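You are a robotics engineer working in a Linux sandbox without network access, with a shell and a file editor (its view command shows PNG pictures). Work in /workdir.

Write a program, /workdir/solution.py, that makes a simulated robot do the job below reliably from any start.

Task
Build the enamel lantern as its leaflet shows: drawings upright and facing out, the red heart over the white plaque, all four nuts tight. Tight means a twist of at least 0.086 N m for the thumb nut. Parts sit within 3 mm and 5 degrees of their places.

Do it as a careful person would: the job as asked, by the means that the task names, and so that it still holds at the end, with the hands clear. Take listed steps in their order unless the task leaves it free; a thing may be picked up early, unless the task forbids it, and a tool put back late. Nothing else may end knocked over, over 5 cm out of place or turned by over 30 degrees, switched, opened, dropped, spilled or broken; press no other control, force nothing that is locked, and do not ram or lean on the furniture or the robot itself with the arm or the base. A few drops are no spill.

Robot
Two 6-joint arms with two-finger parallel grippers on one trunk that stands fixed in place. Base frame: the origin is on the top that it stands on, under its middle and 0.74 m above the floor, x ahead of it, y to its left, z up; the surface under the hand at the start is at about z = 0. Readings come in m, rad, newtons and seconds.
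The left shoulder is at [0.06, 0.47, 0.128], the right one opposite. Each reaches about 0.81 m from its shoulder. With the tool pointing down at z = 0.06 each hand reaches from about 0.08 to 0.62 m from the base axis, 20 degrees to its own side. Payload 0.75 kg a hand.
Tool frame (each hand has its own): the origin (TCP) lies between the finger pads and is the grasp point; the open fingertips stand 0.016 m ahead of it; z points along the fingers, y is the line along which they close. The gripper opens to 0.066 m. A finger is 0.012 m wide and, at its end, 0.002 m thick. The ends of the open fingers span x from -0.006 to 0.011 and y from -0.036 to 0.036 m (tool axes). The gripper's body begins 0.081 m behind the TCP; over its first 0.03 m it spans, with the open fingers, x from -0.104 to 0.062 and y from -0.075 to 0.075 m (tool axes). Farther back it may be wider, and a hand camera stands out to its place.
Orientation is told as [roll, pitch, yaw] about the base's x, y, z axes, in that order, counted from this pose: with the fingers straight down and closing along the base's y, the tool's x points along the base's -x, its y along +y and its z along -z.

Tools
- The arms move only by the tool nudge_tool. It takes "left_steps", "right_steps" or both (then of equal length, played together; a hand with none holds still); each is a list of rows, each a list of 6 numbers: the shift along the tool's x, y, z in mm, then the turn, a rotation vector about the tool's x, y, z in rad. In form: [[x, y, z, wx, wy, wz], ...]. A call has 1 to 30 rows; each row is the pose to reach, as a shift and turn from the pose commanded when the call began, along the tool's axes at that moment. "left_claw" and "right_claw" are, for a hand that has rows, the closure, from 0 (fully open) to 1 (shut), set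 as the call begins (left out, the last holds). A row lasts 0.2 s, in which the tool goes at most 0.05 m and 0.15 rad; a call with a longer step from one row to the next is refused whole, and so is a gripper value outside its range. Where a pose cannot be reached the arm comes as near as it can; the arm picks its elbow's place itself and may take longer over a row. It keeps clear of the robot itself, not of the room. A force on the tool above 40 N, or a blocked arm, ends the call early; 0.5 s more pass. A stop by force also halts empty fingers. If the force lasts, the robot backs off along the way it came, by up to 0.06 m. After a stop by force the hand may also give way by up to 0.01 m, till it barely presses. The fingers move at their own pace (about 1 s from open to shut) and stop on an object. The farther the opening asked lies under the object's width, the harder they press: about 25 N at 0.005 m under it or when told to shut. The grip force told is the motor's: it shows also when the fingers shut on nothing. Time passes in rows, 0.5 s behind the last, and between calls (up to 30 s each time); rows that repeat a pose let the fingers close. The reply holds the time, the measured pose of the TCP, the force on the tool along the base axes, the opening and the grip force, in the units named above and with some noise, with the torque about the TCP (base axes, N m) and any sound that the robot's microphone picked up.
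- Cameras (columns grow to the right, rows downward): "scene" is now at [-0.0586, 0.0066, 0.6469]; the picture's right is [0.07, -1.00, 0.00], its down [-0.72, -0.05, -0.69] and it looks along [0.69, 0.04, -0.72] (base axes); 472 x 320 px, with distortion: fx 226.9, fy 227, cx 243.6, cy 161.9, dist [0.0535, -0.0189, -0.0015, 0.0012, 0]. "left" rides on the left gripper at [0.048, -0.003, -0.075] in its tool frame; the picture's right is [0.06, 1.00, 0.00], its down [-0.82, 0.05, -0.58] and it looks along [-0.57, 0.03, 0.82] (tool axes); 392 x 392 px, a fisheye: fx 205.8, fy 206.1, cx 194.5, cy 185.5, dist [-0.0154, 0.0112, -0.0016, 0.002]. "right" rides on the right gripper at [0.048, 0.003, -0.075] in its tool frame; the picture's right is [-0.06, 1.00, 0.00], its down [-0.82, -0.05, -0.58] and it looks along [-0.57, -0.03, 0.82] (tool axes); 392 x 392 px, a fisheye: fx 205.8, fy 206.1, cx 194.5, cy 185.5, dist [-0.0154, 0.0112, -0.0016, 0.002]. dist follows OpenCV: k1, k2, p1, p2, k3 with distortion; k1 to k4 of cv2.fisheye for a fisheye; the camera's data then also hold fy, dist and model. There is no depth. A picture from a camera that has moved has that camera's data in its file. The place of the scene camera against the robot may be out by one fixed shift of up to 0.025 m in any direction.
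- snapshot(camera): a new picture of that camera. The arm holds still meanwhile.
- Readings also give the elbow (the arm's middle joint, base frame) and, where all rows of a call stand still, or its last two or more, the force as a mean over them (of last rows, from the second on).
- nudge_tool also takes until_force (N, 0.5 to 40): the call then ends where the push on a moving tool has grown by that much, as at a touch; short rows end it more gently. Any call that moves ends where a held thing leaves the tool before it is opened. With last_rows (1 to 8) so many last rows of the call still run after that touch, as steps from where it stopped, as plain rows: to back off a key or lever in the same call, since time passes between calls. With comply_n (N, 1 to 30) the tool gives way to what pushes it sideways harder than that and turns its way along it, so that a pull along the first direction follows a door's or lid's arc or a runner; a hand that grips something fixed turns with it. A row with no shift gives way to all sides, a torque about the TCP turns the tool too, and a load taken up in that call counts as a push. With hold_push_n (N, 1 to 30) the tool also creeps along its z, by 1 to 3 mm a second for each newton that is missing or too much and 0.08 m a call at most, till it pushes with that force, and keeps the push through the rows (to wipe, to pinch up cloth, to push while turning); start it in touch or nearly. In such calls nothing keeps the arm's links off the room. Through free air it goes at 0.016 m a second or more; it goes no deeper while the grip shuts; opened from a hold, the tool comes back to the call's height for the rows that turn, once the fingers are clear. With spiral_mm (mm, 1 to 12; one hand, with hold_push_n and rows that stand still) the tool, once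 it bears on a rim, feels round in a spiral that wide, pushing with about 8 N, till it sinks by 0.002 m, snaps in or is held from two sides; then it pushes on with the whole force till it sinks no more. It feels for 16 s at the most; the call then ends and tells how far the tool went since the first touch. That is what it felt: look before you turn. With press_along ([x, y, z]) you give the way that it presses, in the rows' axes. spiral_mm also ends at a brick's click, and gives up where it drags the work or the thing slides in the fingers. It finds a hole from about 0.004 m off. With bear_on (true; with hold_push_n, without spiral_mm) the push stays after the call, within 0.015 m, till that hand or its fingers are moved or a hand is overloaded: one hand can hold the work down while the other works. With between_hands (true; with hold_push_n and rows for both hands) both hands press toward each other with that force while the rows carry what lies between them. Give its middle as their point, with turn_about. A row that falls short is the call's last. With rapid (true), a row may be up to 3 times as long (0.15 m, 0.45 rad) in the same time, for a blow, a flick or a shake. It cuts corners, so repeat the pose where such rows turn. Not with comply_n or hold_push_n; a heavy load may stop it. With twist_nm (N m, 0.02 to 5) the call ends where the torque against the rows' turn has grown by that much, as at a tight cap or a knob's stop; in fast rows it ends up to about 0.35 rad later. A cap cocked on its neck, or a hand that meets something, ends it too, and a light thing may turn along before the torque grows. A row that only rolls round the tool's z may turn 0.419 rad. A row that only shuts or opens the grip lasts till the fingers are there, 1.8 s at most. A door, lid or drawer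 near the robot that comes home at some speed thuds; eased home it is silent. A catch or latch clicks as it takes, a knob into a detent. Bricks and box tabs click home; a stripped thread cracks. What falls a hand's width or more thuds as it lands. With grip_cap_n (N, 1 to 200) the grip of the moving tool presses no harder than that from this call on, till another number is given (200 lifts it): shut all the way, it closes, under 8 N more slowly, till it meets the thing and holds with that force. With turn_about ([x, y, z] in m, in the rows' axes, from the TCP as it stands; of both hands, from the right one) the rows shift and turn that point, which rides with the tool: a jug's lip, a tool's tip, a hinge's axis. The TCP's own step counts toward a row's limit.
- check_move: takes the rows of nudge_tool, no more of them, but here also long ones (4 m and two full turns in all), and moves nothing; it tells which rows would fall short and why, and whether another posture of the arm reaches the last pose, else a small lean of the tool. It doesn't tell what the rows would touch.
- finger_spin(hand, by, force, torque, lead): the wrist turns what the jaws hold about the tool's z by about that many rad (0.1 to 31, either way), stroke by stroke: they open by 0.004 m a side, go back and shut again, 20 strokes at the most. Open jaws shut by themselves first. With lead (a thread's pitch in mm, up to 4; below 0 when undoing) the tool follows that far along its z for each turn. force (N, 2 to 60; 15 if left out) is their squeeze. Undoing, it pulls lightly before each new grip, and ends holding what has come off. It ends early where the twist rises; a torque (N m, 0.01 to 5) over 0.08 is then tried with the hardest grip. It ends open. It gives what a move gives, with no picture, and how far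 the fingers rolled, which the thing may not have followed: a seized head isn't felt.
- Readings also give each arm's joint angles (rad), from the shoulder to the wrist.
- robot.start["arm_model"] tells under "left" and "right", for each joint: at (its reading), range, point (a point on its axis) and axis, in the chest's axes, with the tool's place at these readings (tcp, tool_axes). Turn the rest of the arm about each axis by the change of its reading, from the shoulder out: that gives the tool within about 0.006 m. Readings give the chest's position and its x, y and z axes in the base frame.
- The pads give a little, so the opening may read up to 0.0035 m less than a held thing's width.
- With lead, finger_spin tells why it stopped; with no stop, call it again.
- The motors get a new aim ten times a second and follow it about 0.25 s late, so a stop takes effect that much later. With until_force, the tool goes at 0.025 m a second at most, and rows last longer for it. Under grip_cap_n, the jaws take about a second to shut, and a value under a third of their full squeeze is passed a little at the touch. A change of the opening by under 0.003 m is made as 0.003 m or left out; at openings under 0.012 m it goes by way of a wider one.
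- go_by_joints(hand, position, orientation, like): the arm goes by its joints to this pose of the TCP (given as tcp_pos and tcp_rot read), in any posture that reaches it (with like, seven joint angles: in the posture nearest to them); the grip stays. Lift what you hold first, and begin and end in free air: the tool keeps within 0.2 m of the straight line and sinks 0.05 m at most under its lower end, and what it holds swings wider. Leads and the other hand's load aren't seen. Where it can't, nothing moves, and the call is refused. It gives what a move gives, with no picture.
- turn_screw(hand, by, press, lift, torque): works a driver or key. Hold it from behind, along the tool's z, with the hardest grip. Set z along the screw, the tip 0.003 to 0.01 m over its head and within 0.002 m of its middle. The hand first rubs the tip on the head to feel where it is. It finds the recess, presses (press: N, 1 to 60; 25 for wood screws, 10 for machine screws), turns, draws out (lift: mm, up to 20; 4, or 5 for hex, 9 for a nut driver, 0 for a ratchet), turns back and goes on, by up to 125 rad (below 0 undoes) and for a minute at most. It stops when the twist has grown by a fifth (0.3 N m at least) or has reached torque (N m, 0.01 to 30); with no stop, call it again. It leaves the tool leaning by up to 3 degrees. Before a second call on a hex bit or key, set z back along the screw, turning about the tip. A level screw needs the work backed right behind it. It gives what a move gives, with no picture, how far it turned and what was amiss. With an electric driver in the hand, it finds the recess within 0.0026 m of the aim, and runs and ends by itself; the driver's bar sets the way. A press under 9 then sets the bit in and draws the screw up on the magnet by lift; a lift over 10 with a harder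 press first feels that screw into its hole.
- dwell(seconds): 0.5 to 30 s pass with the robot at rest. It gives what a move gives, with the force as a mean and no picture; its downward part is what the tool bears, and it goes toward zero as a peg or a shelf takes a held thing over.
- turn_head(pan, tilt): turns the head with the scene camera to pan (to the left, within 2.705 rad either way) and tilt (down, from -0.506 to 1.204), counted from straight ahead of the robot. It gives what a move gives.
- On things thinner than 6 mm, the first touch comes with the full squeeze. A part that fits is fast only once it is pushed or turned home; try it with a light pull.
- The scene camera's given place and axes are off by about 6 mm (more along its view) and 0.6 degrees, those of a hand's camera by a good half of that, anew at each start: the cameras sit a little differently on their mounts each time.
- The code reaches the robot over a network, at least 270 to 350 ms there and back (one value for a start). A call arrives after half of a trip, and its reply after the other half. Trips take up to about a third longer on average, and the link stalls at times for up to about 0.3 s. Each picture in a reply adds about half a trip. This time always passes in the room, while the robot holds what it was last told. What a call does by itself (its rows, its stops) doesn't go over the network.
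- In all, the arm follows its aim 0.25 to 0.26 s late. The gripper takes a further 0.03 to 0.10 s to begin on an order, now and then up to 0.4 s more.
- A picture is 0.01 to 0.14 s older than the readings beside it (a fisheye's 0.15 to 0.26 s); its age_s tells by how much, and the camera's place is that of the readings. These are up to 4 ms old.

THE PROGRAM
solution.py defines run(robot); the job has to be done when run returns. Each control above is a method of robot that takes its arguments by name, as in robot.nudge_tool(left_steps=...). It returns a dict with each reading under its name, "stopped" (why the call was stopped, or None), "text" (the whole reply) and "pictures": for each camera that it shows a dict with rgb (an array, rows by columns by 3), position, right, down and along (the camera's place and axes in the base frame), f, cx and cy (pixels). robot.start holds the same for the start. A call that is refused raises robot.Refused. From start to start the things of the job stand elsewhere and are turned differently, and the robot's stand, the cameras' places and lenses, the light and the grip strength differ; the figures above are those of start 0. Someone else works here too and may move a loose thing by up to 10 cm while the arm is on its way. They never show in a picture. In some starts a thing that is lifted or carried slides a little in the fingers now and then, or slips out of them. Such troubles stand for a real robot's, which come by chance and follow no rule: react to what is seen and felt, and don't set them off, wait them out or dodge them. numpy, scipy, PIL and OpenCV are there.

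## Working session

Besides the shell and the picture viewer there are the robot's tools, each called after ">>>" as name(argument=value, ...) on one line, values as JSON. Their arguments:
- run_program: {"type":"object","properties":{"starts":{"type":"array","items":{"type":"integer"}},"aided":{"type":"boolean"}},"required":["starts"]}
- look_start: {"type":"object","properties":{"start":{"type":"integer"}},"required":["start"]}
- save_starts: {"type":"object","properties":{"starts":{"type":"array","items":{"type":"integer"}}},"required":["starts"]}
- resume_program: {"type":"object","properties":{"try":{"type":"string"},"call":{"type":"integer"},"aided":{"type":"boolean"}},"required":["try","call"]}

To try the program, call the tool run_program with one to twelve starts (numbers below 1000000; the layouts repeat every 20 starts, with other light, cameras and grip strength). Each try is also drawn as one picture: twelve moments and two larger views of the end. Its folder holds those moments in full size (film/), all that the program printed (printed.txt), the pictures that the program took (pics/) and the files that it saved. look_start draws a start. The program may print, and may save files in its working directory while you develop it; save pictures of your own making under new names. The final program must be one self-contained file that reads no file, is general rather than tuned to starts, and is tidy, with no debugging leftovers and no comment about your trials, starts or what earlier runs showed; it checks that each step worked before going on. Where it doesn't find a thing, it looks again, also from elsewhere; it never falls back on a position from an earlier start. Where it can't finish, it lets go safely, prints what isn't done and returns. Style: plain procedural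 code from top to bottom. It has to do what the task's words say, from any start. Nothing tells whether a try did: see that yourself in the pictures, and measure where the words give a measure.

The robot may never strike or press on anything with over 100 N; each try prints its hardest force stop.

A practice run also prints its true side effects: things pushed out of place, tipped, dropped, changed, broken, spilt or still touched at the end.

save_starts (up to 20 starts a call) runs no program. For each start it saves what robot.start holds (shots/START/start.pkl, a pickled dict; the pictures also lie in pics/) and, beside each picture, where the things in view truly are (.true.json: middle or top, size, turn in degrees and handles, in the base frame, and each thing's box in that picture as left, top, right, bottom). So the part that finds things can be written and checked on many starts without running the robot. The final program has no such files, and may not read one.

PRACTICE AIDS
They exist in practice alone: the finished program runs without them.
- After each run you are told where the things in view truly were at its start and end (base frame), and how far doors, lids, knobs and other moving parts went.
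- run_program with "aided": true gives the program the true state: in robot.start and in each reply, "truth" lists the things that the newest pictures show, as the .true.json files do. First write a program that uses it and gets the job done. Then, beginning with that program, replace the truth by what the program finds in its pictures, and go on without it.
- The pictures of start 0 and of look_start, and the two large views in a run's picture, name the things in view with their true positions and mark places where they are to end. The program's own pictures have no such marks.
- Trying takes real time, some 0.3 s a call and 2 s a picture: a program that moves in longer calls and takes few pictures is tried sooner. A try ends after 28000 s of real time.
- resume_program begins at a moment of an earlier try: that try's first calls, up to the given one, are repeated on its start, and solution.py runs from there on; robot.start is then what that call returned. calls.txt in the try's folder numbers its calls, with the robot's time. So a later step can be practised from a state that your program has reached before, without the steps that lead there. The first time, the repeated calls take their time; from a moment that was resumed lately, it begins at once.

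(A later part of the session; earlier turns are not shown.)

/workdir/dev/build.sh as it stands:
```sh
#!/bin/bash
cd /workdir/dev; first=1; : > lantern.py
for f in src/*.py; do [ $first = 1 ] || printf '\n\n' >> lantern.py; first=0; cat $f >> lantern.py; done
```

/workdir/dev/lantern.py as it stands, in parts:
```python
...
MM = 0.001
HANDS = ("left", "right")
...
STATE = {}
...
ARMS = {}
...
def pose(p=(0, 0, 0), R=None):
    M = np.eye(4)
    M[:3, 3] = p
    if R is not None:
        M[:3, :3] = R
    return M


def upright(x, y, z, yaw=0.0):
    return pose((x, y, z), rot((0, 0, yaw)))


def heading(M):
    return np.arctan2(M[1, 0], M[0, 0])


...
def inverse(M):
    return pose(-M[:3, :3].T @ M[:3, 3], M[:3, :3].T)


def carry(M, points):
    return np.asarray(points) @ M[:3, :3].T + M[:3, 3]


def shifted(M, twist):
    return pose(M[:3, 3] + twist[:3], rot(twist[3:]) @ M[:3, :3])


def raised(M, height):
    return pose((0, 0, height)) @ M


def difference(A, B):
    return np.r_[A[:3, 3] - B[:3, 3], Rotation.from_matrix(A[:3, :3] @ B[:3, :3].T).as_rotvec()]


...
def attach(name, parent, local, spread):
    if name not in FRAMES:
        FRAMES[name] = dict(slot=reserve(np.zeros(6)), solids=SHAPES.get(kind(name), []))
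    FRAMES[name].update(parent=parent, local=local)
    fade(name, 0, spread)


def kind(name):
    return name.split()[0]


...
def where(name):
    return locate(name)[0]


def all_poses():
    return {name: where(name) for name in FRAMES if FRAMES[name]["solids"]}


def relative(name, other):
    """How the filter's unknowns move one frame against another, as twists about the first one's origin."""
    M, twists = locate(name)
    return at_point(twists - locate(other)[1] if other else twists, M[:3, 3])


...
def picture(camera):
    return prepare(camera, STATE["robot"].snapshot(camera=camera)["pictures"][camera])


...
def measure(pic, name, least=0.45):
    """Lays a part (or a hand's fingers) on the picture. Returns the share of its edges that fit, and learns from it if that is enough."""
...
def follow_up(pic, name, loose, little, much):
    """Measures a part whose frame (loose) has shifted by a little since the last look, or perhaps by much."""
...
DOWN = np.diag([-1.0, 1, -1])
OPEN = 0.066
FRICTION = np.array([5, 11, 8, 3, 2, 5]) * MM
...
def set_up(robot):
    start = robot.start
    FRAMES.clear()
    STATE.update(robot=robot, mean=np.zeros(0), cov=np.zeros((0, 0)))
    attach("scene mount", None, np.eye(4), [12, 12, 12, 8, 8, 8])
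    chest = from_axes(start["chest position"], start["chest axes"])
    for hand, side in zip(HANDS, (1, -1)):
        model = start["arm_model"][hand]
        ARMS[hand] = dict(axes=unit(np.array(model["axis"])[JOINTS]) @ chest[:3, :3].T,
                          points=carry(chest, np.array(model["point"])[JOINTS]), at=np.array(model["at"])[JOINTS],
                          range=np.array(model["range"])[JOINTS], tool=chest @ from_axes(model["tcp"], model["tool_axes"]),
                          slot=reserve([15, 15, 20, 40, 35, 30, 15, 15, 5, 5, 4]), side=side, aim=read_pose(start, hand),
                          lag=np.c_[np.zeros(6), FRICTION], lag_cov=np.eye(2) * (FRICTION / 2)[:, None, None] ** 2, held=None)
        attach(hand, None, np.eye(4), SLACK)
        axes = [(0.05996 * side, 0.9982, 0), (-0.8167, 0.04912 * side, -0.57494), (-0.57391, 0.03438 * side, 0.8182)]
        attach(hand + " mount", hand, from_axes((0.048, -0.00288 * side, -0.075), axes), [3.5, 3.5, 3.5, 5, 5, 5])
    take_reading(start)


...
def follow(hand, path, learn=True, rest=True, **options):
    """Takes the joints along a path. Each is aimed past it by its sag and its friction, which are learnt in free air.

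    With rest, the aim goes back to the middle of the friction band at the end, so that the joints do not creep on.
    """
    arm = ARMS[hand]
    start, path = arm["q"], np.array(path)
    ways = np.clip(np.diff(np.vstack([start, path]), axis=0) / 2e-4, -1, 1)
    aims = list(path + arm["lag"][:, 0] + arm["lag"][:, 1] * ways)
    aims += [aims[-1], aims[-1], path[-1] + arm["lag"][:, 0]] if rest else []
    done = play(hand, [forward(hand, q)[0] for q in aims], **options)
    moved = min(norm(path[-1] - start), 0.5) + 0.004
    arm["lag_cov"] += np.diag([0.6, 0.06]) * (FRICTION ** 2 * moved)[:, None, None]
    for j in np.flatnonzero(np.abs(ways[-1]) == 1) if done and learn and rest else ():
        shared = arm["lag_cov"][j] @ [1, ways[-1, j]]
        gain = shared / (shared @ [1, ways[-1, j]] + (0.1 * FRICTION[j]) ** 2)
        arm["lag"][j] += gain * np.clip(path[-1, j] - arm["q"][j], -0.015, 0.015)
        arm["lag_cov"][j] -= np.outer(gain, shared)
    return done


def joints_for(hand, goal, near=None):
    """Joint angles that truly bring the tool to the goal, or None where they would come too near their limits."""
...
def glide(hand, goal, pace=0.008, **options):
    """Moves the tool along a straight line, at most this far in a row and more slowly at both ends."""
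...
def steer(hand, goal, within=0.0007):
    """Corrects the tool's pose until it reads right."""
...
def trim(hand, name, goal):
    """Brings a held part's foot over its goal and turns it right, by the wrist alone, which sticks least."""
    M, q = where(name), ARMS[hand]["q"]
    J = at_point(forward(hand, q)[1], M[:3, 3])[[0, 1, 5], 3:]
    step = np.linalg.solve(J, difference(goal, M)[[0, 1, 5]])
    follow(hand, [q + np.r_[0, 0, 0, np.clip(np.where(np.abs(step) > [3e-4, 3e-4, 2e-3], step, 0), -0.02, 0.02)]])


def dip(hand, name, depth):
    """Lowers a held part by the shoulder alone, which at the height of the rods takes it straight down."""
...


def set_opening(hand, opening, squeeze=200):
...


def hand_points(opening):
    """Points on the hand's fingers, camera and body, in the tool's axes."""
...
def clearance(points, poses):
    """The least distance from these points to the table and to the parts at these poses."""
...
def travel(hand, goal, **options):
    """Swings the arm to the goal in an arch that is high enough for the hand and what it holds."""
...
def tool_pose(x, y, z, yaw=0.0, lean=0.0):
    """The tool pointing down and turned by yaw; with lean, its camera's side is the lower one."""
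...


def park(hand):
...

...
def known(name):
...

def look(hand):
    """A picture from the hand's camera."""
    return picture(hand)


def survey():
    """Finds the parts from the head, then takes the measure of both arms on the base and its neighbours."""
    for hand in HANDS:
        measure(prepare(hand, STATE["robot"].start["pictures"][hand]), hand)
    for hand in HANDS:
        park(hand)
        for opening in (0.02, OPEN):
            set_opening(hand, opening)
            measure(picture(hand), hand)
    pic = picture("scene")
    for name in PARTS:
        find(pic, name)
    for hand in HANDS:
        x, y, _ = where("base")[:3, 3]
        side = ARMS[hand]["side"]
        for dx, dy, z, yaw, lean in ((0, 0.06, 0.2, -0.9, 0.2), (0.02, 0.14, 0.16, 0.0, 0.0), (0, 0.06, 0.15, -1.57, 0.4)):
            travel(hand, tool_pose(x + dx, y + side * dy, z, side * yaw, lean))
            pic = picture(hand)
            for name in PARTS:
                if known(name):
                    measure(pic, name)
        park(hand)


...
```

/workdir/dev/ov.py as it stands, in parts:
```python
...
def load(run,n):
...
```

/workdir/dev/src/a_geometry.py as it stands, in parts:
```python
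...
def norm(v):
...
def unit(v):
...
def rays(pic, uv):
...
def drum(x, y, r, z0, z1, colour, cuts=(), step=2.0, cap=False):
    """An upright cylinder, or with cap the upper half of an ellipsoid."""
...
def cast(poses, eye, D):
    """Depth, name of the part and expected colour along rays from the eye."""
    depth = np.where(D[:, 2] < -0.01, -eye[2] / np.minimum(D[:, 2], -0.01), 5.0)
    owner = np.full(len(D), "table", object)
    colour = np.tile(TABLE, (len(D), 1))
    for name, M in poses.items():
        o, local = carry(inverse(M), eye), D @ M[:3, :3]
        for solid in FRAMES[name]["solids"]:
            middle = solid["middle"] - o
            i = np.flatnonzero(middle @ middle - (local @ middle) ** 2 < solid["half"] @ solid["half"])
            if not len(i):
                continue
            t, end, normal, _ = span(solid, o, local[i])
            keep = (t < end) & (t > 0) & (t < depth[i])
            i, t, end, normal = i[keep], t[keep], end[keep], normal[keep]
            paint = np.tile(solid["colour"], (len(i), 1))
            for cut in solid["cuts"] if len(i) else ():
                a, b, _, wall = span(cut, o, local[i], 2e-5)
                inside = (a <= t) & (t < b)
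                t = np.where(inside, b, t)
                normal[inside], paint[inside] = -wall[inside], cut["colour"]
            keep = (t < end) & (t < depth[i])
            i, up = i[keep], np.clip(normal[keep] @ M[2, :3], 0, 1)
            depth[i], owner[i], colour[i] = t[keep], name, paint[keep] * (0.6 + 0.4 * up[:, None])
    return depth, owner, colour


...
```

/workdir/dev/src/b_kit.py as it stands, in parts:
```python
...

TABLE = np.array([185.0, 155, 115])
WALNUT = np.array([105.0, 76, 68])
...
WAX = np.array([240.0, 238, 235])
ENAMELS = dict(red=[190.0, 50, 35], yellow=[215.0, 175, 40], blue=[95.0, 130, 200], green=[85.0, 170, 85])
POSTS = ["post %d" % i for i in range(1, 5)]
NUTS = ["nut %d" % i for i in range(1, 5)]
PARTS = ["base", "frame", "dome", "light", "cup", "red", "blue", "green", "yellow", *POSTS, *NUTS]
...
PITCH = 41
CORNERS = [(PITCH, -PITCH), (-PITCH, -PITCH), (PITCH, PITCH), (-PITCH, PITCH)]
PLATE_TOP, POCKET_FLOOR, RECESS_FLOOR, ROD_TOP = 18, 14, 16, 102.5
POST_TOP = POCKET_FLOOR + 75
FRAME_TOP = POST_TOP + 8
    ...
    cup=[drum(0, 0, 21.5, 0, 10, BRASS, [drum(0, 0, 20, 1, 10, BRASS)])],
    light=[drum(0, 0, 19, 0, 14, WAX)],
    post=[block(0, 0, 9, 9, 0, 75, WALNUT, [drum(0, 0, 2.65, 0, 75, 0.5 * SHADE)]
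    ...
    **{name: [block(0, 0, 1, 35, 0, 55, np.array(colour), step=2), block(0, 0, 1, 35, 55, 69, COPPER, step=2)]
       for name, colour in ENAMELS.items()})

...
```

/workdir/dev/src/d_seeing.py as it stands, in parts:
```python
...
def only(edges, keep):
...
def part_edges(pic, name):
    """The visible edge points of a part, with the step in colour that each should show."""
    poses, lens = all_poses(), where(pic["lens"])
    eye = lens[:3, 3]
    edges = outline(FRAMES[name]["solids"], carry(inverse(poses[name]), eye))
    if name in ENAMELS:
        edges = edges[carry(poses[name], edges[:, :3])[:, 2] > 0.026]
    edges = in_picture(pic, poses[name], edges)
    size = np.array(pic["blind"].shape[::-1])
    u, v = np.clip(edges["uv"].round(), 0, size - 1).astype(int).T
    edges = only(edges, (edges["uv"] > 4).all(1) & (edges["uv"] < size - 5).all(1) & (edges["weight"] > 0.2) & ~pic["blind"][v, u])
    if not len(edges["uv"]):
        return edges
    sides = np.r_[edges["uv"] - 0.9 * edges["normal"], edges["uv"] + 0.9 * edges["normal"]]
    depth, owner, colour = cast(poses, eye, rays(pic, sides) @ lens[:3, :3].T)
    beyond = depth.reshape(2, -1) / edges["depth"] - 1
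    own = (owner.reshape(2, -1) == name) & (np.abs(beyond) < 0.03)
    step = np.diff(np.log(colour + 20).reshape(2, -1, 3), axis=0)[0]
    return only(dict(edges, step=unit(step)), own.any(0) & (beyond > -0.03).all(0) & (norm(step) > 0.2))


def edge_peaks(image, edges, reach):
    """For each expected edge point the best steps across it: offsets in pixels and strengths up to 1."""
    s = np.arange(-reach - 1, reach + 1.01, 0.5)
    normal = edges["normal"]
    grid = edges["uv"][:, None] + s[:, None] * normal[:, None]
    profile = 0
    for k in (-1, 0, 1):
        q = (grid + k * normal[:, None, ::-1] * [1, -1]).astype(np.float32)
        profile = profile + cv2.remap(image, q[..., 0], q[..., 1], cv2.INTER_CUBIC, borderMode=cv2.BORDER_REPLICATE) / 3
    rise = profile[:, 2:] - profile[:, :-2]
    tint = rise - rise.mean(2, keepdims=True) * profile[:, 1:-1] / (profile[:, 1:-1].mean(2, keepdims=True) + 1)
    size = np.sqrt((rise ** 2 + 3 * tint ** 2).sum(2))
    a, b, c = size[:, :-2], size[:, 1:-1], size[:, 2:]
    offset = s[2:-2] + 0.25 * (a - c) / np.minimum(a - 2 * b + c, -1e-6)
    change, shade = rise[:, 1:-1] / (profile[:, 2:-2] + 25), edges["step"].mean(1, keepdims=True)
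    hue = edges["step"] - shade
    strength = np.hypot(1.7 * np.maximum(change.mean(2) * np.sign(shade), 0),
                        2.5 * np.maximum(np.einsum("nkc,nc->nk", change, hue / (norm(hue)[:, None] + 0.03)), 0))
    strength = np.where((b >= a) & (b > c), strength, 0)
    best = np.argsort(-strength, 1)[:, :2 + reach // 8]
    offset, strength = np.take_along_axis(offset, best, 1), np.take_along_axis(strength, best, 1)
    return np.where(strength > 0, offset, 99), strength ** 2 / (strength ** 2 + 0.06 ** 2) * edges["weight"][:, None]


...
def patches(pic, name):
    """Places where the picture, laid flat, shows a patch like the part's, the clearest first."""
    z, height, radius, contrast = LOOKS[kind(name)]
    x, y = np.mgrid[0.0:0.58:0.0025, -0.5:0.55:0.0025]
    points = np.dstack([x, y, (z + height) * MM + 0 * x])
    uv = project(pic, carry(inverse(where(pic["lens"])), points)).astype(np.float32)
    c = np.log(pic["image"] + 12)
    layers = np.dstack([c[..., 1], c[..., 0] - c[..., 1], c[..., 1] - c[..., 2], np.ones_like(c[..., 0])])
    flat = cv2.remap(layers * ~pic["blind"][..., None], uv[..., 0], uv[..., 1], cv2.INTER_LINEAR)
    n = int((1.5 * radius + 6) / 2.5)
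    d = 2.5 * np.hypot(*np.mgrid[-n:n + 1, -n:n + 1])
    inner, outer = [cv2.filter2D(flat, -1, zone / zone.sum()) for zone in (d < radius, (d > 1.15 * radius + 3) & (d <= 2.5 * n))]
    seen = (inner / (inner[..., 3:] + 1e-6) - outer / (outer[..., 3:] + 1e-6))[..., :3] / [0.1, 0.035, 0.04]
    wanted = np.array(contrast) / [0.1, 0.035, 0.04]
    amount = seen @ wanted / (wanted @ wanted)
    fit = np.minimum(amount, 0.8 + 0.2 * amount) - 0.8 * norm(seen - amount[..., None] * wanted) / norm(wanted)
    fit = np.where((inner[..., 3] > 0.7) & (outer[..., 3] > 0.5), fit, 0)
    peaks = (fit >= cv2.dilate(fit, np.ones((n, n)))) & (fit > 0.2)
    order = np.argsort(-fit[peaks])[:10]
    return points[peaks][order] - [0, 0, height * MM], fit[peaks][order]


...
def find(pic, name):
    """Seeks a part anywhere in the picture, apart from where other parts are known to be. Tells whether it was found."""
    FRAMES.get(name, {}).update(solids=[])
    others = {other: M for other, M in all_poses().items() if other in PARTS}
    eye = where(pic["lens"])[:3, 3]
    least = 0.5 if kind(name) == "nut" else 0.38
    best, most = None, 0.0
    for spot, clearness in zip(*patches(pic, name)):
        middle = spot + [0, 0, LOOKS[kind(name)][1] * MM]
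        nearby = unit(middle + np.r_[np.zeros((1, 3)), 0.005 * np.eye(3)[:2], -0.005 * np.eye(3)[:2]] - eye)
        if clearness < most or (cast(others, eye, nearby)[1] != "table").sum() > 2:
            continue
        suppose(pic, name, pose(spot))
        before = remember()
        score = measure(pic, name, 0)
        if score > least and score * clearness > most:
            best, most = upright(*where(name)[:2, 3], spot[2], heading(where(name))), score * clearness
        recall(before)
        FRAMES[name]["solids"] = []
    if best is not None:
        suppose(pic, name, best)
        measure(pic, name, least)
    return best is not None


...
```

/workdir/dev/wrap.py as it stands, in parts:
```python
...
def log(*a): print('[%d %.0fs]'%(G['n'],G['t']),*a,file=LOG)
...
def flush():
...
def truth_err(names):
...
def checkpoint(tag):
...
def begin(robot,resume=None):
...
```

View /workdir/tmp/a.png

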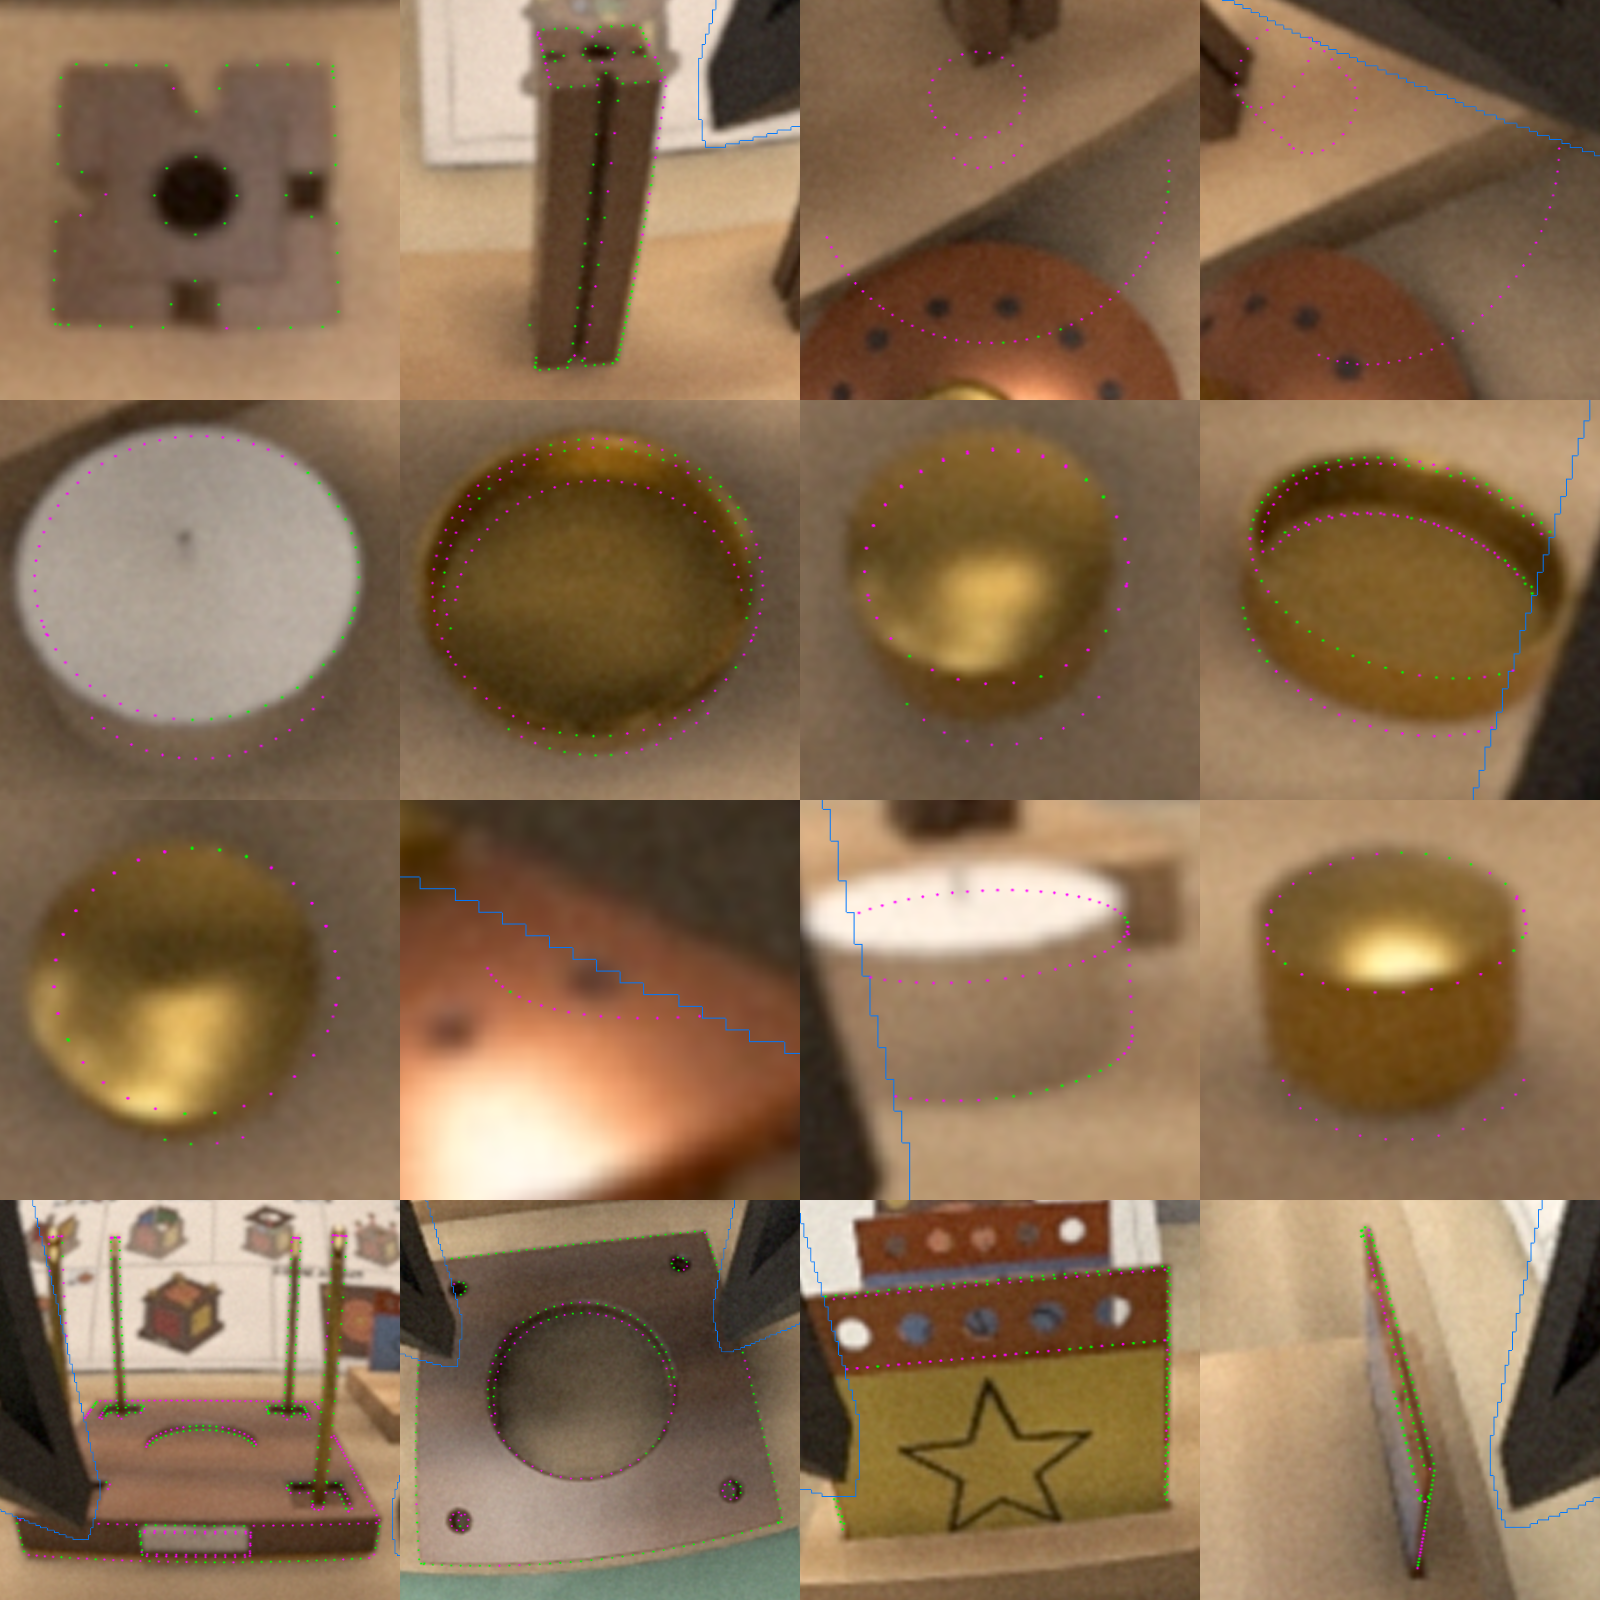

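```bash
cd /workdir; python - <<'E'
p='dev/src/a_geometry.py'; s=open(p).read()
s=s.replace("paint[keep] * (0.6 + 0.4 * up[:, None])","paint[keep] * (SIDE_LIGHT + (1 - SIDE_LIGHT) * up[:, None])")
open(p,'w').write(s)
p='dev/src/b_kit.py'; s=open(p).read()
s=s.replace("TABLE = np","SIDE_LIGHT = np.array([0.62, 0.55, 0.45])\nTABLE = np")
s=s.replace("light=[drum(0, 0, 19, 0, 14, WAX)]","light=[drum(0, 0, 19, 0, 16, WAX)]")
s=s.replace('''       for name, colour in ENAMELS.items()})''','''       for name, colour in ENAMELS.items()})''')
open(p,'w').write(s)
p='dev/src/d_seeing.py'; s=open(p).read()
a=s.index('    sides = np.r_[edges'); b=s.index('def edge_peaks')
s=s[:a]+'''    across = np.vstack([edges["uv"] + k * edges["normal"] for k in (-1.1, -0.1, 0.1, 1.1)])
    depth, owner, colour = cast(poses, eye, rays(pic, across) @ lens[:3, :3].T)
    tones = np.log(colour + 20).reshape(4, -1, 3)
    step, blurred = tones[2] - tones[1], tones[3] - tones[0]
    in_sight = (depth.reshape(4, -1)[1:3].max(0) > 0.995 * edges["depth"]) & (owner.reshape(4, -1)[1:3] == name).any(0)
    return only(dict(edges, step=unit(blurred)), in_sight & (norm(blurred) > 0.3) & (norm(blurred - step) < 0.7 * norm(blurred)))


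'''+s[b:]
s=s.replace('''        if clearness < most or (cast(others, eye, nearby)[1] != "table").sum() > 2:
            continue
''','''        if (cast(others, eye, nearby)[1] != "table").sum() > 2 or clearness < most:
            continue
''')
s=s.replace('''    peaks = (fit >= cv2.dilate(fit, np.ones((n, n)))) & (fit > 0.2)
    order = np.argsort(-fit[peaks])[:10]''','''    peaks = (fit >= cv2.dilate(fit, np.ones((n, n)))) & (fit > 0.25)
    order = np.argsort(-fit[peaks])[:30]''')
s=s.replace('''        if score > least and score * clearness > most:''','''        if score > least and score * clearness > most and all(norm(M[:2, 3] - where(name)[:2, 3]) > 0.016 for M in others.values()):''')
open(p,'w').write(s)
E
bash dev/build.sh; time python dev/t_find.py "range(20)" | cut -c1-250
```

```text
0 3.0s [90. 91.] ba 7/0.69 fr 7/0.77 do 10/0.59 li 9/0.97 cu 8/0.81 re 5/0.84 bl 9/0.62 gr 8/0.78 ye 9/0.86 po 8/0.84 po 9/0.82 po 9/0.78 po 10/0.74 nu 9/0.85 nu 8/0.79 nu 8/0.80 nu 224/0.85
1 2.5s [90. 91.] ba 17/0.63 fr 17/0.75 do 19/0.68 li 16/0.96 cu 17/0.72 re 14/0.84 bl 18/0.65 gr 18/0.77 ye 19/0.83 po 18/0.90 po 17/0.83 po 18/0.81 po 18/0.78 nu 17/0.83 nu 16/0.84 nu 16/0.81 nu 89/0.86
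2 3.5s [91. 90.] ba 13/0.62 fr 13/0.78 do 14/0.63 li 15/0.97 cu 13/0.80 re 15/0.83 bl 12/0.66 gr 13/0.83 ye 13/0.84 po 13/0.84 po 14/0.80 po 14/0.76 po 14/0.77 nu 15/0.85 nu 57/0.76 nu 14/0.83 nu 14/0.79
3 2.7s [91. 88.] ba 7/0.61 fr 9/0.78 do 9/0.62 li 5/0.98 cu 7/0.78 re 7/0.85 bl 10/0.84 gr 11/0.77 ye 9/0.87 po 5/0.87 po 4/0.83 po 6/0.81 po 5/0.79 nu 135/0.87 nu 7/0.85 nu 7/0.83 nu 6/0.83
4 3.4s [86. 93.] ba 10/0.67 fr 9/0.78 do 11/0.59 li 11/0.96 cu 11/0.73 re 8/0.83 bl 12/0.81 gr 10/0.81 ye 10/0.85 po 11/0.88 po 11/0.81 po 11/0.78 po 11/0.79 nu 98/0.78 nu 11/0.81 nu 11/0.80 nu 11/0.84
5 3.4s [93. 81.] ba 24/0.60 fr 24/0.74 do 26/0.62 li 24/0.96 cu 26/0.84 re 23/0.82 bl 26/0.88 gr 26/0.80 ye 25/0.84 po 23/0.84 po 25/0.79 po 25/0.78 po 24/0.78 nu 25/0.83 nu 25/0.81 nu 25/0.80 nu 196/0.77
6 2.5s [95. 88.] ba 6/0.72 fr 6/0.82 do 5/0.72 li 7/0.93 cu 6/0.80 re 8/0.84 bl 4/0.80 gr 4/0.83 ye 4/0.86 po 5/0.90 po 5/0.83 po 6/0.82 po 6/0.80 nu 6/0.85 nu 7/0.87 nu 7/0.86 nu 103/0.81
7 2.4s [89. 83.] ba 16/0.74 fr 15/0.84 do 13/0.66 li 19/0.97 cu 16/0.80 re 16/0.86 bl 14/0.85 gr 14/0.78 ye 15/0.88 po 16/0.86 po 17/0.83 po 17/0.83 po 17/0.83 nu 17/0.86 nu 18/0.81 nu 18/0.81 nu 86/0.74
8 3.2s [91. 91.] ba 18/0.73 fr 18/0.86 do 18/0.67 li 20/0.94 cu 19/0.90 re 21/0.87 bl 17/0.74 gr 18/0.85 ye 16/0.85 po 19/0.86 po 19/0.82 po 18/0.82 po 19/0.82 nu 19/0.88 nu 20/0.83 nu 21/0.87 nu 107/0.78
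9 3.9s [93. 95.] ba 20/0.64 fr 20/0.76 do 24/0.62 li 18/0.97 cu 20/0.82 re 19/0.80 bl 23/0.78 gr 21/0.82 ye 21/0.79 po 19/0.81 po 18/0.74 po 20/0.74 po 19/0.69 nu 38/0.81 nu 19/0.81 nu 20/0.78 nu 19/0.77
10 3.1s [93. 86.] ba 14/0.70 fr 15/0.81 do 14/0.51 li 12/0.96 cu 14/0.81 re 17/0.82 bl 17/0.82 gr 16/0.81 ye 16/0.82 po 14/0.81 po 14/0.75 po 14/0.80 po 14/0.77 nu 12/0.81 nu 12/0.83 nu 47/0.77 nu 11/0.75
11 2.4s [91. 90.] ba 19/0.67 fr 18/0.74 do 15/0.59 li 21/0.96 cu 19/0.68 re 22/0.86 bl 17/0.74 gr 17/0.75 ye 17/0.86 po 20/0.88 po 19/0.83 po 19/0.82 po 18/0.84 nu 142/0.84 nu 19/0.86 nu 19/0.82 nu 19/0.84
12 3.5s [92. 91.] ba 15/0.69 fr 15/0.79 do 15/0.70 li 18/0.96 cu 15/0.84 re 14/0.81 bl 13/0.80 gr 14/0.77 ye 13/0.81 po 16/0.83 po 16/0.78 po 16/0.79 po 17/0.77 nu 18/0.86 nu 17/0.84 nu 57/0.82 nu 17/0.77
13 4.3s [92. 92.] ba 13/0.67 fr 12/0.73 do 14/0.66 li 13/0.96 cu 13/0.85 re 12/0.52 bl 14/0.81 gr 13/0.81 ye 14/0.82 po 14/0.74 po 14/0.78 po 13/0.74 po 13/0.73 nu 14/0.78 nu 13/0.80 nu 13/0.78 nu 123/0.80
14 2.6s [92. 87.] ba 13/0.67 fr 12/0.75 do 17/0.67 li 15/0.95 cu 14/0.77 re 9/0.88 bl 15/0.86 gr 13/0.83 ye 14/0.88 po 14/0.85 po 14/0.83 po 15/0.77 po 15/0.74 nu 249/0.82 nu 14/0.82 nu 15/0.86 nu 14/0.82
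15 3.5s [94. 92.] ba 15/0.68 fr 15/0.80 do 13/0.67 li 13/0.97 cu 15/0.83 re 15/0.81 bl 17/0.82 gr 16/0.78 ye 17/0.80 po 13/0.90 po 15/0.80 po 12/0.78 po 14/0.75 nu 13/0.82 nu 13/0.84 nu 14/0.82 nu 131/0.81
16 2.9s [89. 83.] ba 15/0.65 fr 12/0.75 do 16/0.50 li 16/0.94 cu 16/0.80 re 11/0.85 bl 15/0.82 gr 14/0.81 ye 15/0.85 po 16/0.81 po 16/0.80 po 17/0.78 po 17/0.73 nu 16/0.78 nu 16/0.88 nu 75/0.83 nu 17/0.79
17 2.6s [93. 88.] ba 24/0.73 fr 25/0.75 do 23/0.64 li 24/0.95 cu 24/0.75 re 29/0.87 bl 24/0.76 gr 25/0.81 ye 25/0.92 po 26/0.90 po 24/0.88 po 24/0.86 po 24/0.82 nu 23/0.90 nu 23/0.89 nu 158/0.86 nu 23/0.84
18 3.3s [92. 92.] ba 15/0.69 fr 15/0.81 do 12/0.54 li 17/0.97 cu 16/0.86 re 16/0.83 bl 16/0.82 gr 16/0.78 ye 15/0.84 po 17/0.82 po 16/0.81 po 16/0.76 po 16/0.68 nu 17/0.87 nu 215/0.86 nu 16/0.83 nu 16/0.79
19 2.4s [83. 89.] ba 9/0.74 fr 11/0.86 do 10/0.60 li 7/0.94 cu 8/0.81 re 12/0.90 bl 9/0.68 gr 10/0.77 ye 9/0.82 po 8/0.91 po 8/0.88 po 7/0.87 po 7/0.84 nu 7/0.92 nu 7/0.87 nu 8/0.87 nu 131/0.87
real	1m3.470s
user	1m20.685s
sys	0m2.230s
```

```bash
cd /workdir; cat >> dev/src/b_kit.py <<'E'

# How a part is held: where the pads go (y, z on the part), its width, the squeeze, the tool's leans (the best first)
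# and the part's symmetry; then how far above its seat it begins to engage, and its play there.
GRIPS = dict(cup=dict(at=(0, 9), width=43, squeeze=9, leans=(0, 0.15), turns=24, mouth=2, play=1.0),
             light=dict(at=(0, 15), width=38, squeeze=7, leans=(0, 0.15), turns=24, mouth=9, play=0.9),
             post=dict(at=(0, 65), width=18, squeeze=200, leans=(0.45, 0.6, 0.3, 0), turns=4, mouth=ROD_TOP - POCKET_FLOOR, play=0.6),
             frame=dict(at=(42.5, 5), width=25, squeeze=200, leans=(0, 0.2, 0.35), turns=4, mouth=ROD_TOP - POST_TOP, play=0.8),
             nut=dict(at=(0, 8), width=20, squeeze=200, leans=(0,), turns=24, mouth=ROD_TOP - FRAME_TOP, play=0.6),
             dome=dict(at=(0, 32), width=14, squeeze=200, leans=(0, 0.2, 0.4), turns=24, mouth=3, play=1.0),
             **{name: dict(at=(0, 61), width=2, squeeze=200, leans=(0.4, 0.2, 0, -0.2, -0.4), turns=1, mouth=POST_TOP - PLATE_TOP, play=0.5)
                for name in ENAMELS})
PADS = np.array([1.5, 0, 11]) * MM
E
cat > dev/src/g_handling.py <<'E'
# ---------------------------------------------------------------- taking and fitting a part

STILL = [0.05, 0.05, 0, 0, 0, 0.5]
MOVED = [4, 4, 0, 0, 0, 50]
CREEP = [0.1, 0.02, 0.1, 1, 3, 1]
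SLIP = [2, 0.2, 2, 15, 80, 15]


def grip_on(name, turn, lean):
    """The tool's pose in the part's frame."""
    y, z = GRIPS[kind(name)]["at"]
    return upright(0, 0, 0, turn) @ tool_pose(0, y * MM, z * MM, 0, lean) @ pose(-PADS)


def jaws_for(name):
    return min((GRIPS[kind(name)]["width"] + 16) * MM, OPEN)


def effort(hand, name, tool, height):
    """What it costs to have the tool at this pose and to come down to it from that height: infinite if it cannot be."""
    top = joints_for(hand, raised(tool, height))
    if top is None or joints_for(hand, tool, top) is None:
        return np.inf
    poses = {other: M for other, M in all_poses().items() if other != name}
    room = min(clearance(carry(raised(tool, h), hand_points(jaws_for(name))), poses) for h in (0, 0.015, 0.03))
    return np.inf if room < 0.0015 else 0.15 * abs(top[5]) + 0.3 * abs(top[3]) + max(0.7 - top[2], 0) + 150 * max(0.008 - room, 0)


def approach_height(name, seat):
    return max(GRIPS[kind(name)]["mouth"] + 20, ROD_TOP + 12 - seat[2, 3] / MM) * MM


def plan(name, seat, hands=HANDS):
    """The best hand and grip for taking a part to its seat, and the seat turned to suit them; or None."""
    rules, best, least = GRIPS[kind(name)], None, np.inf
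    turns = np.array([-0.5, 0.5]) * np.pi if name in ENAMELS else np.arange(rules["turns"]) * 2 * np.pi / rules["turns"]
    for hand in hands:
        for rank, lean in enumerate(rules["leans"]):
            take = np.array([effort(hand, name, where(name) @ grip_on(name, turn, lean), 0.045) for turn in turns])
            if np.isinf(take.min()) or least < 0.5 * rank:
                continue
            give = np.array([effort(hand, name, where("base") @ seat @ grip_on(name, turn, lean), approach_height(name, seat)) for turn in turns])
            a, b = [(take + give).argmin()] * 2 if name in ENAMELS else (take.argmin(), give.argmin())
            if take[a] + give[b] + 0.5 * rank < least:
                least = take[a] + give[b] + 0.5 * rank
                best = hand, grip_on(name, turns[a], lean), seat @ upright(0, 0, 0, turns[b] - turns[a])
    return best


def see_held(pic, hand):
    return follow_up(pic, ARMS[hand]["held"], hand + " grip", CREEP, SLIP)


def pick(name, hand, grip):
    """Looks at the part on the way down, grips it and lifts it. Tells whether the hand has it."""
    rules, arm = GRIPS[kind(name)], ARMS[hand]
    travel(hand, raised(where(name) @ grip, 0.045), **{hand + "_claw": 0.0})
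    if follow_up(picture(hand), name, name, STILL, MOVED) < 0.45:
        return False
    glide(hand, raised(where(name) @ grip, 0.021), **{hand + "_claw": 1 - jaws_for(name) / OPEN})
    steer(hand, raised(where(name) @ grip, 0.02))
    if follow_up(picture(hand), name, name, STILL, MOVED) < 0.45:
        return False
    glide(hand, raised(where(name) @ grip, 0.002))
    steer(hand, where(name) @ grip)
    before = where(name)
    set_opening(hand, 0, rules["squeeze"])
    if abs(arm["opening"] / MM - rules["width"] + 1.5) > 3.5:
        set_opening(hand, jaws_for(name))
        glide(hand, raised(where(hand), 0.045))
        return False
    attach(hand + " grip", hand, pose(PADS), [0.7, 0.2, 0.7, 8, 15, 8])
    held = inverse(where(hand)) @ before
    attach(name, hand + " grip", pose(-PADS) @ shifted(held, difference(inverse(grip), held) * [0, 1, 0, 1, 0, 1]), np.zeros(6))
    arm["held"] = name
    glide(hand, raised(where(hand), 0.012), pace=0.004, rest=False)
    glide(hand, raised(where(hand), 0.033))
    return see_held(picture(hand), hand) > 0.4


def bring(hand, goal):
    """The tool's pose that has the held part at the goal."""
    return goal @ inverse(where(ARMS[hand]["held"])) @ where(hand)


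def sight(hand):
    pic = picture(hand)
    follow_up(pic, "base", "base", STILL, MOVED)
    return see_held(pic, hand)


def line_up(hand, seat, height):
    """Holds the part at this height over its seat, looking and correcting until it is right over it."""
    name = ARMS[hand]["held"]
    for _ in range(6):
        sight(hand)
        goal = raised(where("base") @ seat, height)
        miss = difference(goal, where(name))
        log("line_up", name, miss * 1000, "sd", np.sqrt(np.diag(relative(name, "base") @ STATE["cov"] @ relative(name, "base").T)) * 1000)
        if norm(miss[:2]) > 0.0015 or abs(miss[2]) > 0.001 or norm(miss[3:]) > 0.02:
            steer(hand, bring(hand, goal))
        elif norm(miss[:2]) < GRIPS[kind(name)]["play"] * MM / 3:
            break
        for _ in range(2):
            if norm(difference(goal, where(name))[:2]) > GRIPS[kind(name)]["play"] * MM / 5:
                trim(hand, name, goal)


def height_over(name, seat):
    return (inverse(where("base") @ seat) @ where(name))[2, 3]


def let_go(hand, parent, local, spread):
    """Opens the fingers on a part that now rests on its parent, and lifts the hand off it."""
    name = ARMS[hand]["held"]
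    set_opening(hand, min(jaws_for(name), ARMS[hand]["opening"] + 0.012))
    attach(name, parent, local, spread)
    ARMS[hand]["held"] = None
    glide(hand, raised(where(hand), 0.025), pace=0.006)


def insert(hand, seat):
    """Lines the held part up over its seat, feels it in and takes it home. Tells whether it got there."""
    name = ARMS[hand]["held"]
    mouth = GRIPS[kind(name)]["mouth"] * MM
    travel(hand, bring(hand, raised(where("base") @ seat, approach_height(name, seat))))
    sight(hand)
    if approach_height(name, seat) > mouth + 0.03:
        glide(hand, bring(hand, raised(where("base") @ seat, mouth + 0.02)), pace=0.015)
        sight(hand)
    glide(hand, bring(hand, raised(where("base") @ seat, mouth + 0.004)))
    steer(hand, bring(hand, raised(where("base") @ seat, mouth + 0.003)))
    line_up(hand, seat, mouth + 0.003)
    if mouth > 0.01:
        dip(hand, name, height_over(name, seat) - mouth + 0.005)
        log("dipped", (height_over(name, seat) - mouth) * 1000)
        sight(hand)
        log("seen", (height_over(name, seat) - mouth) * 1000, difference(where(name), where("base") @ seat) * 1000)
        if height_over(name, seat) > mouth - 0.0025:
            return False
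    while height_over(name, seat) > 0.008:
        aim = max(height_over(name, seat) - 0.025, 0.006)
        glide(hand, bring(hand, raised(where("base") @ seat, aim)), pace=0.005)
        log("down", difference(where(name), where("base") @ seat) * 1000)
        if height_over(name, seat) > aim + 0.004:
            return False
    glide(hand, bring(hand, raised(where("base") @ seat, -0.002)), pace=0.002, learn=False)
    log("home", difference(where(name), where("base") @ seat) * 1000)
    let_go(hand, "base", seat, [0.5, 0.5, 0.1, 3, 3, 30 * (kind(name) == "post")])
    pic = picture(hand)
    follow_up(pic, "base", "base", STILL, MOVED)
    follow_up(pic, name, name, np.zeros(6), [1, 1, 3, 30, 30, 30])
    log("placed", difference(where(name), where("base") @ seat) * 1000)
    glide(hand, raised(where(hand), max(0.14 - where(hand)[2, 3], 0.005)), pace=0.02, rest=False)
    return True
E
python - <<'E'
p='/workdir/dev/src/f_survey.py'; s=open(p).read()
s=s.replace('''def look(hand):
    """A picture from the hand's camera."""
    return picture(hand)


''','')
s=s.replace('''            for name in PARTS:
                if known(name):
                    measure(pic, name)
        park(hand)
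''','''            for name in ("base", "frame", *POSTS):
                measure(pic, name, 0.55)
        park(hand)
    turn = heading(where("base"))
    for rack, parts in (("stand", POSTS), ("rack", ENAMELS)):
        attach(rack, None, upright(*np.mean([where(name)[:3, 3] for name in parts], 0), turn), np.zeros(6))
''')
open(p,'w').write(s)
p='/workdir/dev/src/e_arms.py'; s=open(p).read()
s=s.replace('''arm["lag_cov"] += np.diag([0.6, 0.06]) * (FRICTION ** 2 * moved)[:, None, None]''','''arm["lag_cov"] += np.diag([0.015 ** 2, 0.001 ** 2]) * moved ** 1.5''')
s=s.replace('''moved = min(norm(path[-1] - start), 0.5) + 0.004''','''moved = min(norm(path[-1] - start), 0.6) + 0.01''')
s=s.replace("(FRICTION / 2)[:, None, None] ** 2","(FRICTION / 3)[:, None, None] ** 2")
open(p,'w').write(s)
E
cat > solution.py <<'E'
import sys; sys.path.insert(0,'/workdir/dev')
from wrap import *
from lantern import *
def run(robot):
    r=begin(robot); t0=time.process_time()
    try:
        L.survey(); checkpoint('survey'); log(truth_err(L.PARTS))
        h='left'
        for n in ('dome','light','cup','nut 1'):
            for yaw,lean,d in ((-0.6,0.,.04),(0.3,0.8,.045),(-0.2,1.0,.04)):
                M=tool_pose(*(where(n)[:3,3]+[0,0,.015]),yaw,lean)@pose((0,0,-d))
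                M=raised(M,max(0,0.012-clearance(carry(M,hand_points(OPEN)),{})))
                if joints_for(h,M) is None or clearance(carry(M,hand_points(OPEN)),all_poses())<.006: continue
                L.travel(h,raised(M,.05),rest=False); L.glide(h,M); pic=L.picture(h); L.follow_up(pic,n,n,STILL,MOVED); L.glide(h,raised(M,.05),rest=False)
        L.travel(h,tool_pose(.25,.2,.15))
        seats=[('cup',pose((0,0,RECESS_FLOOR*MM))),('light',pose((0,0,(RECESS_FLOOR+1)*MM)))]
        seats+=[(n,pose((x*MM,y*MM,POCKET_FLOOR*MM))) for n,(x,y) in zip(sorted(POSTS,key=lambda n:-where(n)[1,3]),CORNERS)]
        for n,seat in seats:
            checkpoint(n); p=L.plan(n,seat); log('plan',n,p and (p[0],difference(where(n)@p[1],pose(R=DOWN))*1000))
            if not p or not L.pick(n,p[0],p[1]): log('PICK FAILED'); break
            if not L.insert(p[0],p[2]): log('INSERT FAILED'); break
            log(truth_err(['base',n]))
        log('cpu',time.process_time()-t0)
    except Exception: log(traceback.format_exc())
    flush()
E
bash dev/build.sh; cat > dev/t_plan.py <<'E'
import sys; sys.path.insert(0,'/workdir/dev')
import pickle,json,types,time; from lantern import *
np.set_printoptions(precision=2,suppress=True,linewidth=200)
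NM={'base':'lantern base','frame':'top frame','post':'grooved post','cup':'candle cup','light':'tea light','nut':'thumb nut','dome':'copper dome','red':'red heart panel','blue':'blue flower panel','green':'green leaf panel','yellow':'yellow star panel'}
def world(s):
    st=pickle.load(open(f'/workdir/shots/{s}/start.pkl','rb')); T=json.load(open(f'/workdir/shots/{s}/pics/000_scene.true.json'))['things']
    set_up(types.SimpleNamespace(start=st))
    for k,nm in NM.items():
        for i,t in enumerate([t for t in T if t['name']==nm]):
            n=k+(' %d'%(i+1) if k in('post','nut') else ''); attach(n,None,upright(*t['centre'][:2],round(t['foot_top_z'][0],3)),[0]*6)
    for rack, parts in (("stand", POSTS), ("rack", ENAMELS)): attach(rack, None, pose(np.mean([where(name)[:3, 3] for name in parts], 0)), np.zeros(6))
if __name__=='__main__':
  for s in eval(sys.argv[1]):
    world(s); out=[]; t0=time.time()
    seats=[('cup',pose((0,0,RECESS_FLOOR*MM))),('light',pose((0,0,(RECESS_FLOOR+1)*MM)))]
    seats+=[(n,pose((x*MM,y*MM,POCKET_FLOOR*MM))) for n,(x,y) in zip(sorted(POSTS,key=lambda n:-where(n)[1,3]),CORNERS)]
    seats+=[(n,upright(0,0,PLATE_TOP*MM,a*np.pi/2)@pose((-PITCH*MM,0,0))) for n,a in (('yellow',1),('red',0),('blue',-1),('green',2))]
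    seats+=[('frame',pose((0,0,POST_TOP*MM)))]+[(n,pose((x*MM,y*MM,FRAME_TOP*MM))) for n,(x,y) in zip(NUTS[:3],CORNERS[1:])]+[('dome',pose((0,0,(FRAME_TOP-3)*MM)))]
    for n,seat in seats:
        p=plan(n,seat)
        out.append(n[:2]+(':%s%.1f/%.0f/%.0f'%(p[0][0],np.arccos(-p[1][2,2]),np.degrees(heading(where(n)@p[1]@pose(R=DOWN))),np.degrees(heading(p[2]@p[1]@pose(R=DOWN)))) if p else ':NONE')); attach(n,'base',seat,[0]*6)
    print(s,where('base')[:2,3],'%.0fs'%(time.time()-t0),' '.join(out))
E
python dev/t_plan.py "[0,9,1,2,4,6]"
```

```text
0 [0.33 0.01] 10s cu:l0.0/15/-90 li:l0.0/-45/-90 po:l0.5/0/-90 po:l0.5/0/-90 po:l0.5/0/-90 po:l0.5/0/-90 ye:r0.4/-90/0 re:r0.4/90/90 bl:NONE gr:r0.4/-90/90 fr:r0.0/90/90 nu:l0.0/-75/-60 nu:l0.0/-75/-60 nu:l0.0/-45/-60 do:l0.0/-30/-60
9 [0.18 0.01] 10s cu:l0.0/-15/-90 li:l0.0/-60/-90 po:l0.5/0/-90 po:l0.5/0/-90 po:l0.5/-90/-90 po:r0.5/90/90 ye:l0.4/-90/0 re:r0.4/90/90 bl:r0.4/90/-0 gr:r0.4/-90/90 fr:r0.0/90/90 nu:l0.0/-75/-75 nu:l0.0/-75/-75 nu:l0.0/-75/-75 do:l0.0/-15/-75
1 [ 0.33 -0.04] 10s cu:NONE li:l0.2/-45/-90 po:l0.6/0/-90 po:l0.5/0/-90 po:l0.5/0/-90 po:l0.5/-90/-90 ye:r0.4/90/180 re:r0.4/90/90 bl:r0.4/90/-0 gr:r0.4/-90/90 fr:r0.0/90/90 nu:r0.0/75/60 nu:NONE nu:l0.0/-60/-60 do:l0.2/-30/-60
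2 [ 0.24 -0.04] 11s cu:l0.0/15/-90 li:l0.0/-60/-90 po:l0.5/0/-90 po:l0.5/0/-90 po:l0.5/-90/-90 po:r0.5/90/90 ye:r0.4/90/180 re:r0.4/90/90 bl:r0.4/90/-0 gr:r0.4/-90/90 fr:r0.0/90/90 nu:r0.0/75/75 nu:l0.0/-75/-60 nu:l0.0/-60/-75 do:l0.0/-45/-75
4 [ 0.23 -0.04] 11s cu:r0.0/75/90 li:l0.0/-60/-90 po:l0.5/0/-90 po:l0.5/0/-90 po:l0.5/-90/-90 po:r0.5/90/90 ye:r0.4/90/180 re:r0.4/90/90 bl:r0.4/90/-0 gr:r0.4/-90/90 fr:r0.0/90/90 nu:r0.0/75/75 nu:l0.0/-45/-60 nu:l0.0/-75/-75 do:l0.0/-45/-75
6 [ 0.34 -0.05] 10s cu:NONE li:NONE po:l0.6/0/-90 po:l0.5/0/-90 po:l0.5/0/-90 po:l0.5/-90/-90 ye:r0.4/-90/0 re:r0.4/90/90 bl:r0.4/90/-0 gr:r0.4/-90/90 fr:r0.0/90/90 nu:r0.0/75/60 nu:NONE nu:l0.0/-45/-60 do:l0.2/-30/-60
```

>>> run_program(starts=[9], aided=true)

```text
start 9: the program ran to its end; ended at 201 s after 80 calls; force stops 0; side effects: none; picture: runs/008_start9/film.png
truly, at the start (base frame, m): lantern base middle [0.18, 0.01, 0.057], turned -90.0 degrees; candle cup middle [0.218, 0.141, 0.011], turned -151.0 degrees; tea light middle [0.205, 0.215, 0.015], turned 90.0 degrees; grooved post middle [0.29, 0.125, 0.058], turned -90.0 degrees; grooved post middle [0.29, 0.185, 0.058], turned -90.0 degrees; grooved post middle [0.29, 0.245, 0.058], turned -90.0 degrees; grooved post middle [0.29, 0.305, 0.058], turned -90.0 degrees; red heart panel middle [0.299, -0.23, 0.045], turned -90.0 degrees; yellow star panel middle [0.233, -0.13, 0.045], turned -90.0 degrees; green leaf panel middle [0.233, -0.23, 0.045], turned -90.0 degrees; blue flower panel middle [0.299, -0.13, 0.045], turned -90.0 degrees; top frame middle [0.13, -0.175, 0.019], turned -90.0 degrees; copper dome middle [0.304, 0.395, 0.018], turned 147.0 degrees; thumb nut middle [0.115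, 0.125, 0.014], turned 90.0 degrees; thumb nut middle [0.115, 0.185, 0.014], turned 90.0 degrees; thumb nut middle [0.115, 0.245, 0.014], turned 90.0 degrees
truly, at the end (base frame, m): lantern base middle [0.18, 0.01, 0.057], turned -90.0 degrees; candle cup middle [0.218, 0.141, 0.011], turned -151.0 degrees; tea light middle [0.205, 0.215, 0.015], turned 90.0 degrees; grooved post middle [0.29, 0.125, 0.058], turned -90.0 degrees; grooved post middle [0.29, 0.185, 0.058], turned -90.0 degrees; grooved post middle [0.29, 0.245, 0.058], turned -90.0 degrees; grooved post middle [0.29, 0.305, 0.058], turned -90.0 degrees; red heart panel middle [0.299, -0.23, 0.045], turned -90.0 degrees; yellow star panel middle [0.233, -0.13, 0.045], turned -90.0 degrees; green leaf panel middle [0.233, -0.23, 0.045], turned -90.0 degrees; blue flower panel middle [0.299, -0.13, 0.045], turned -90.0 degrees; top frame middle [0.13, -0.175, 0.019], turned -90.0 degrees; copper dome middle [0.304, 0.395, 0.018], turned 147.0 degrees; thumb nut middle [0.115, 0.125, 0.014], turned 90.0 degrees; thumb nut middle [0.115, 0.185, 0.014], turned 90.0 degrees; thumb nut middle [0.115, 0.245, 0.014], turned 90.0 degrees
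```

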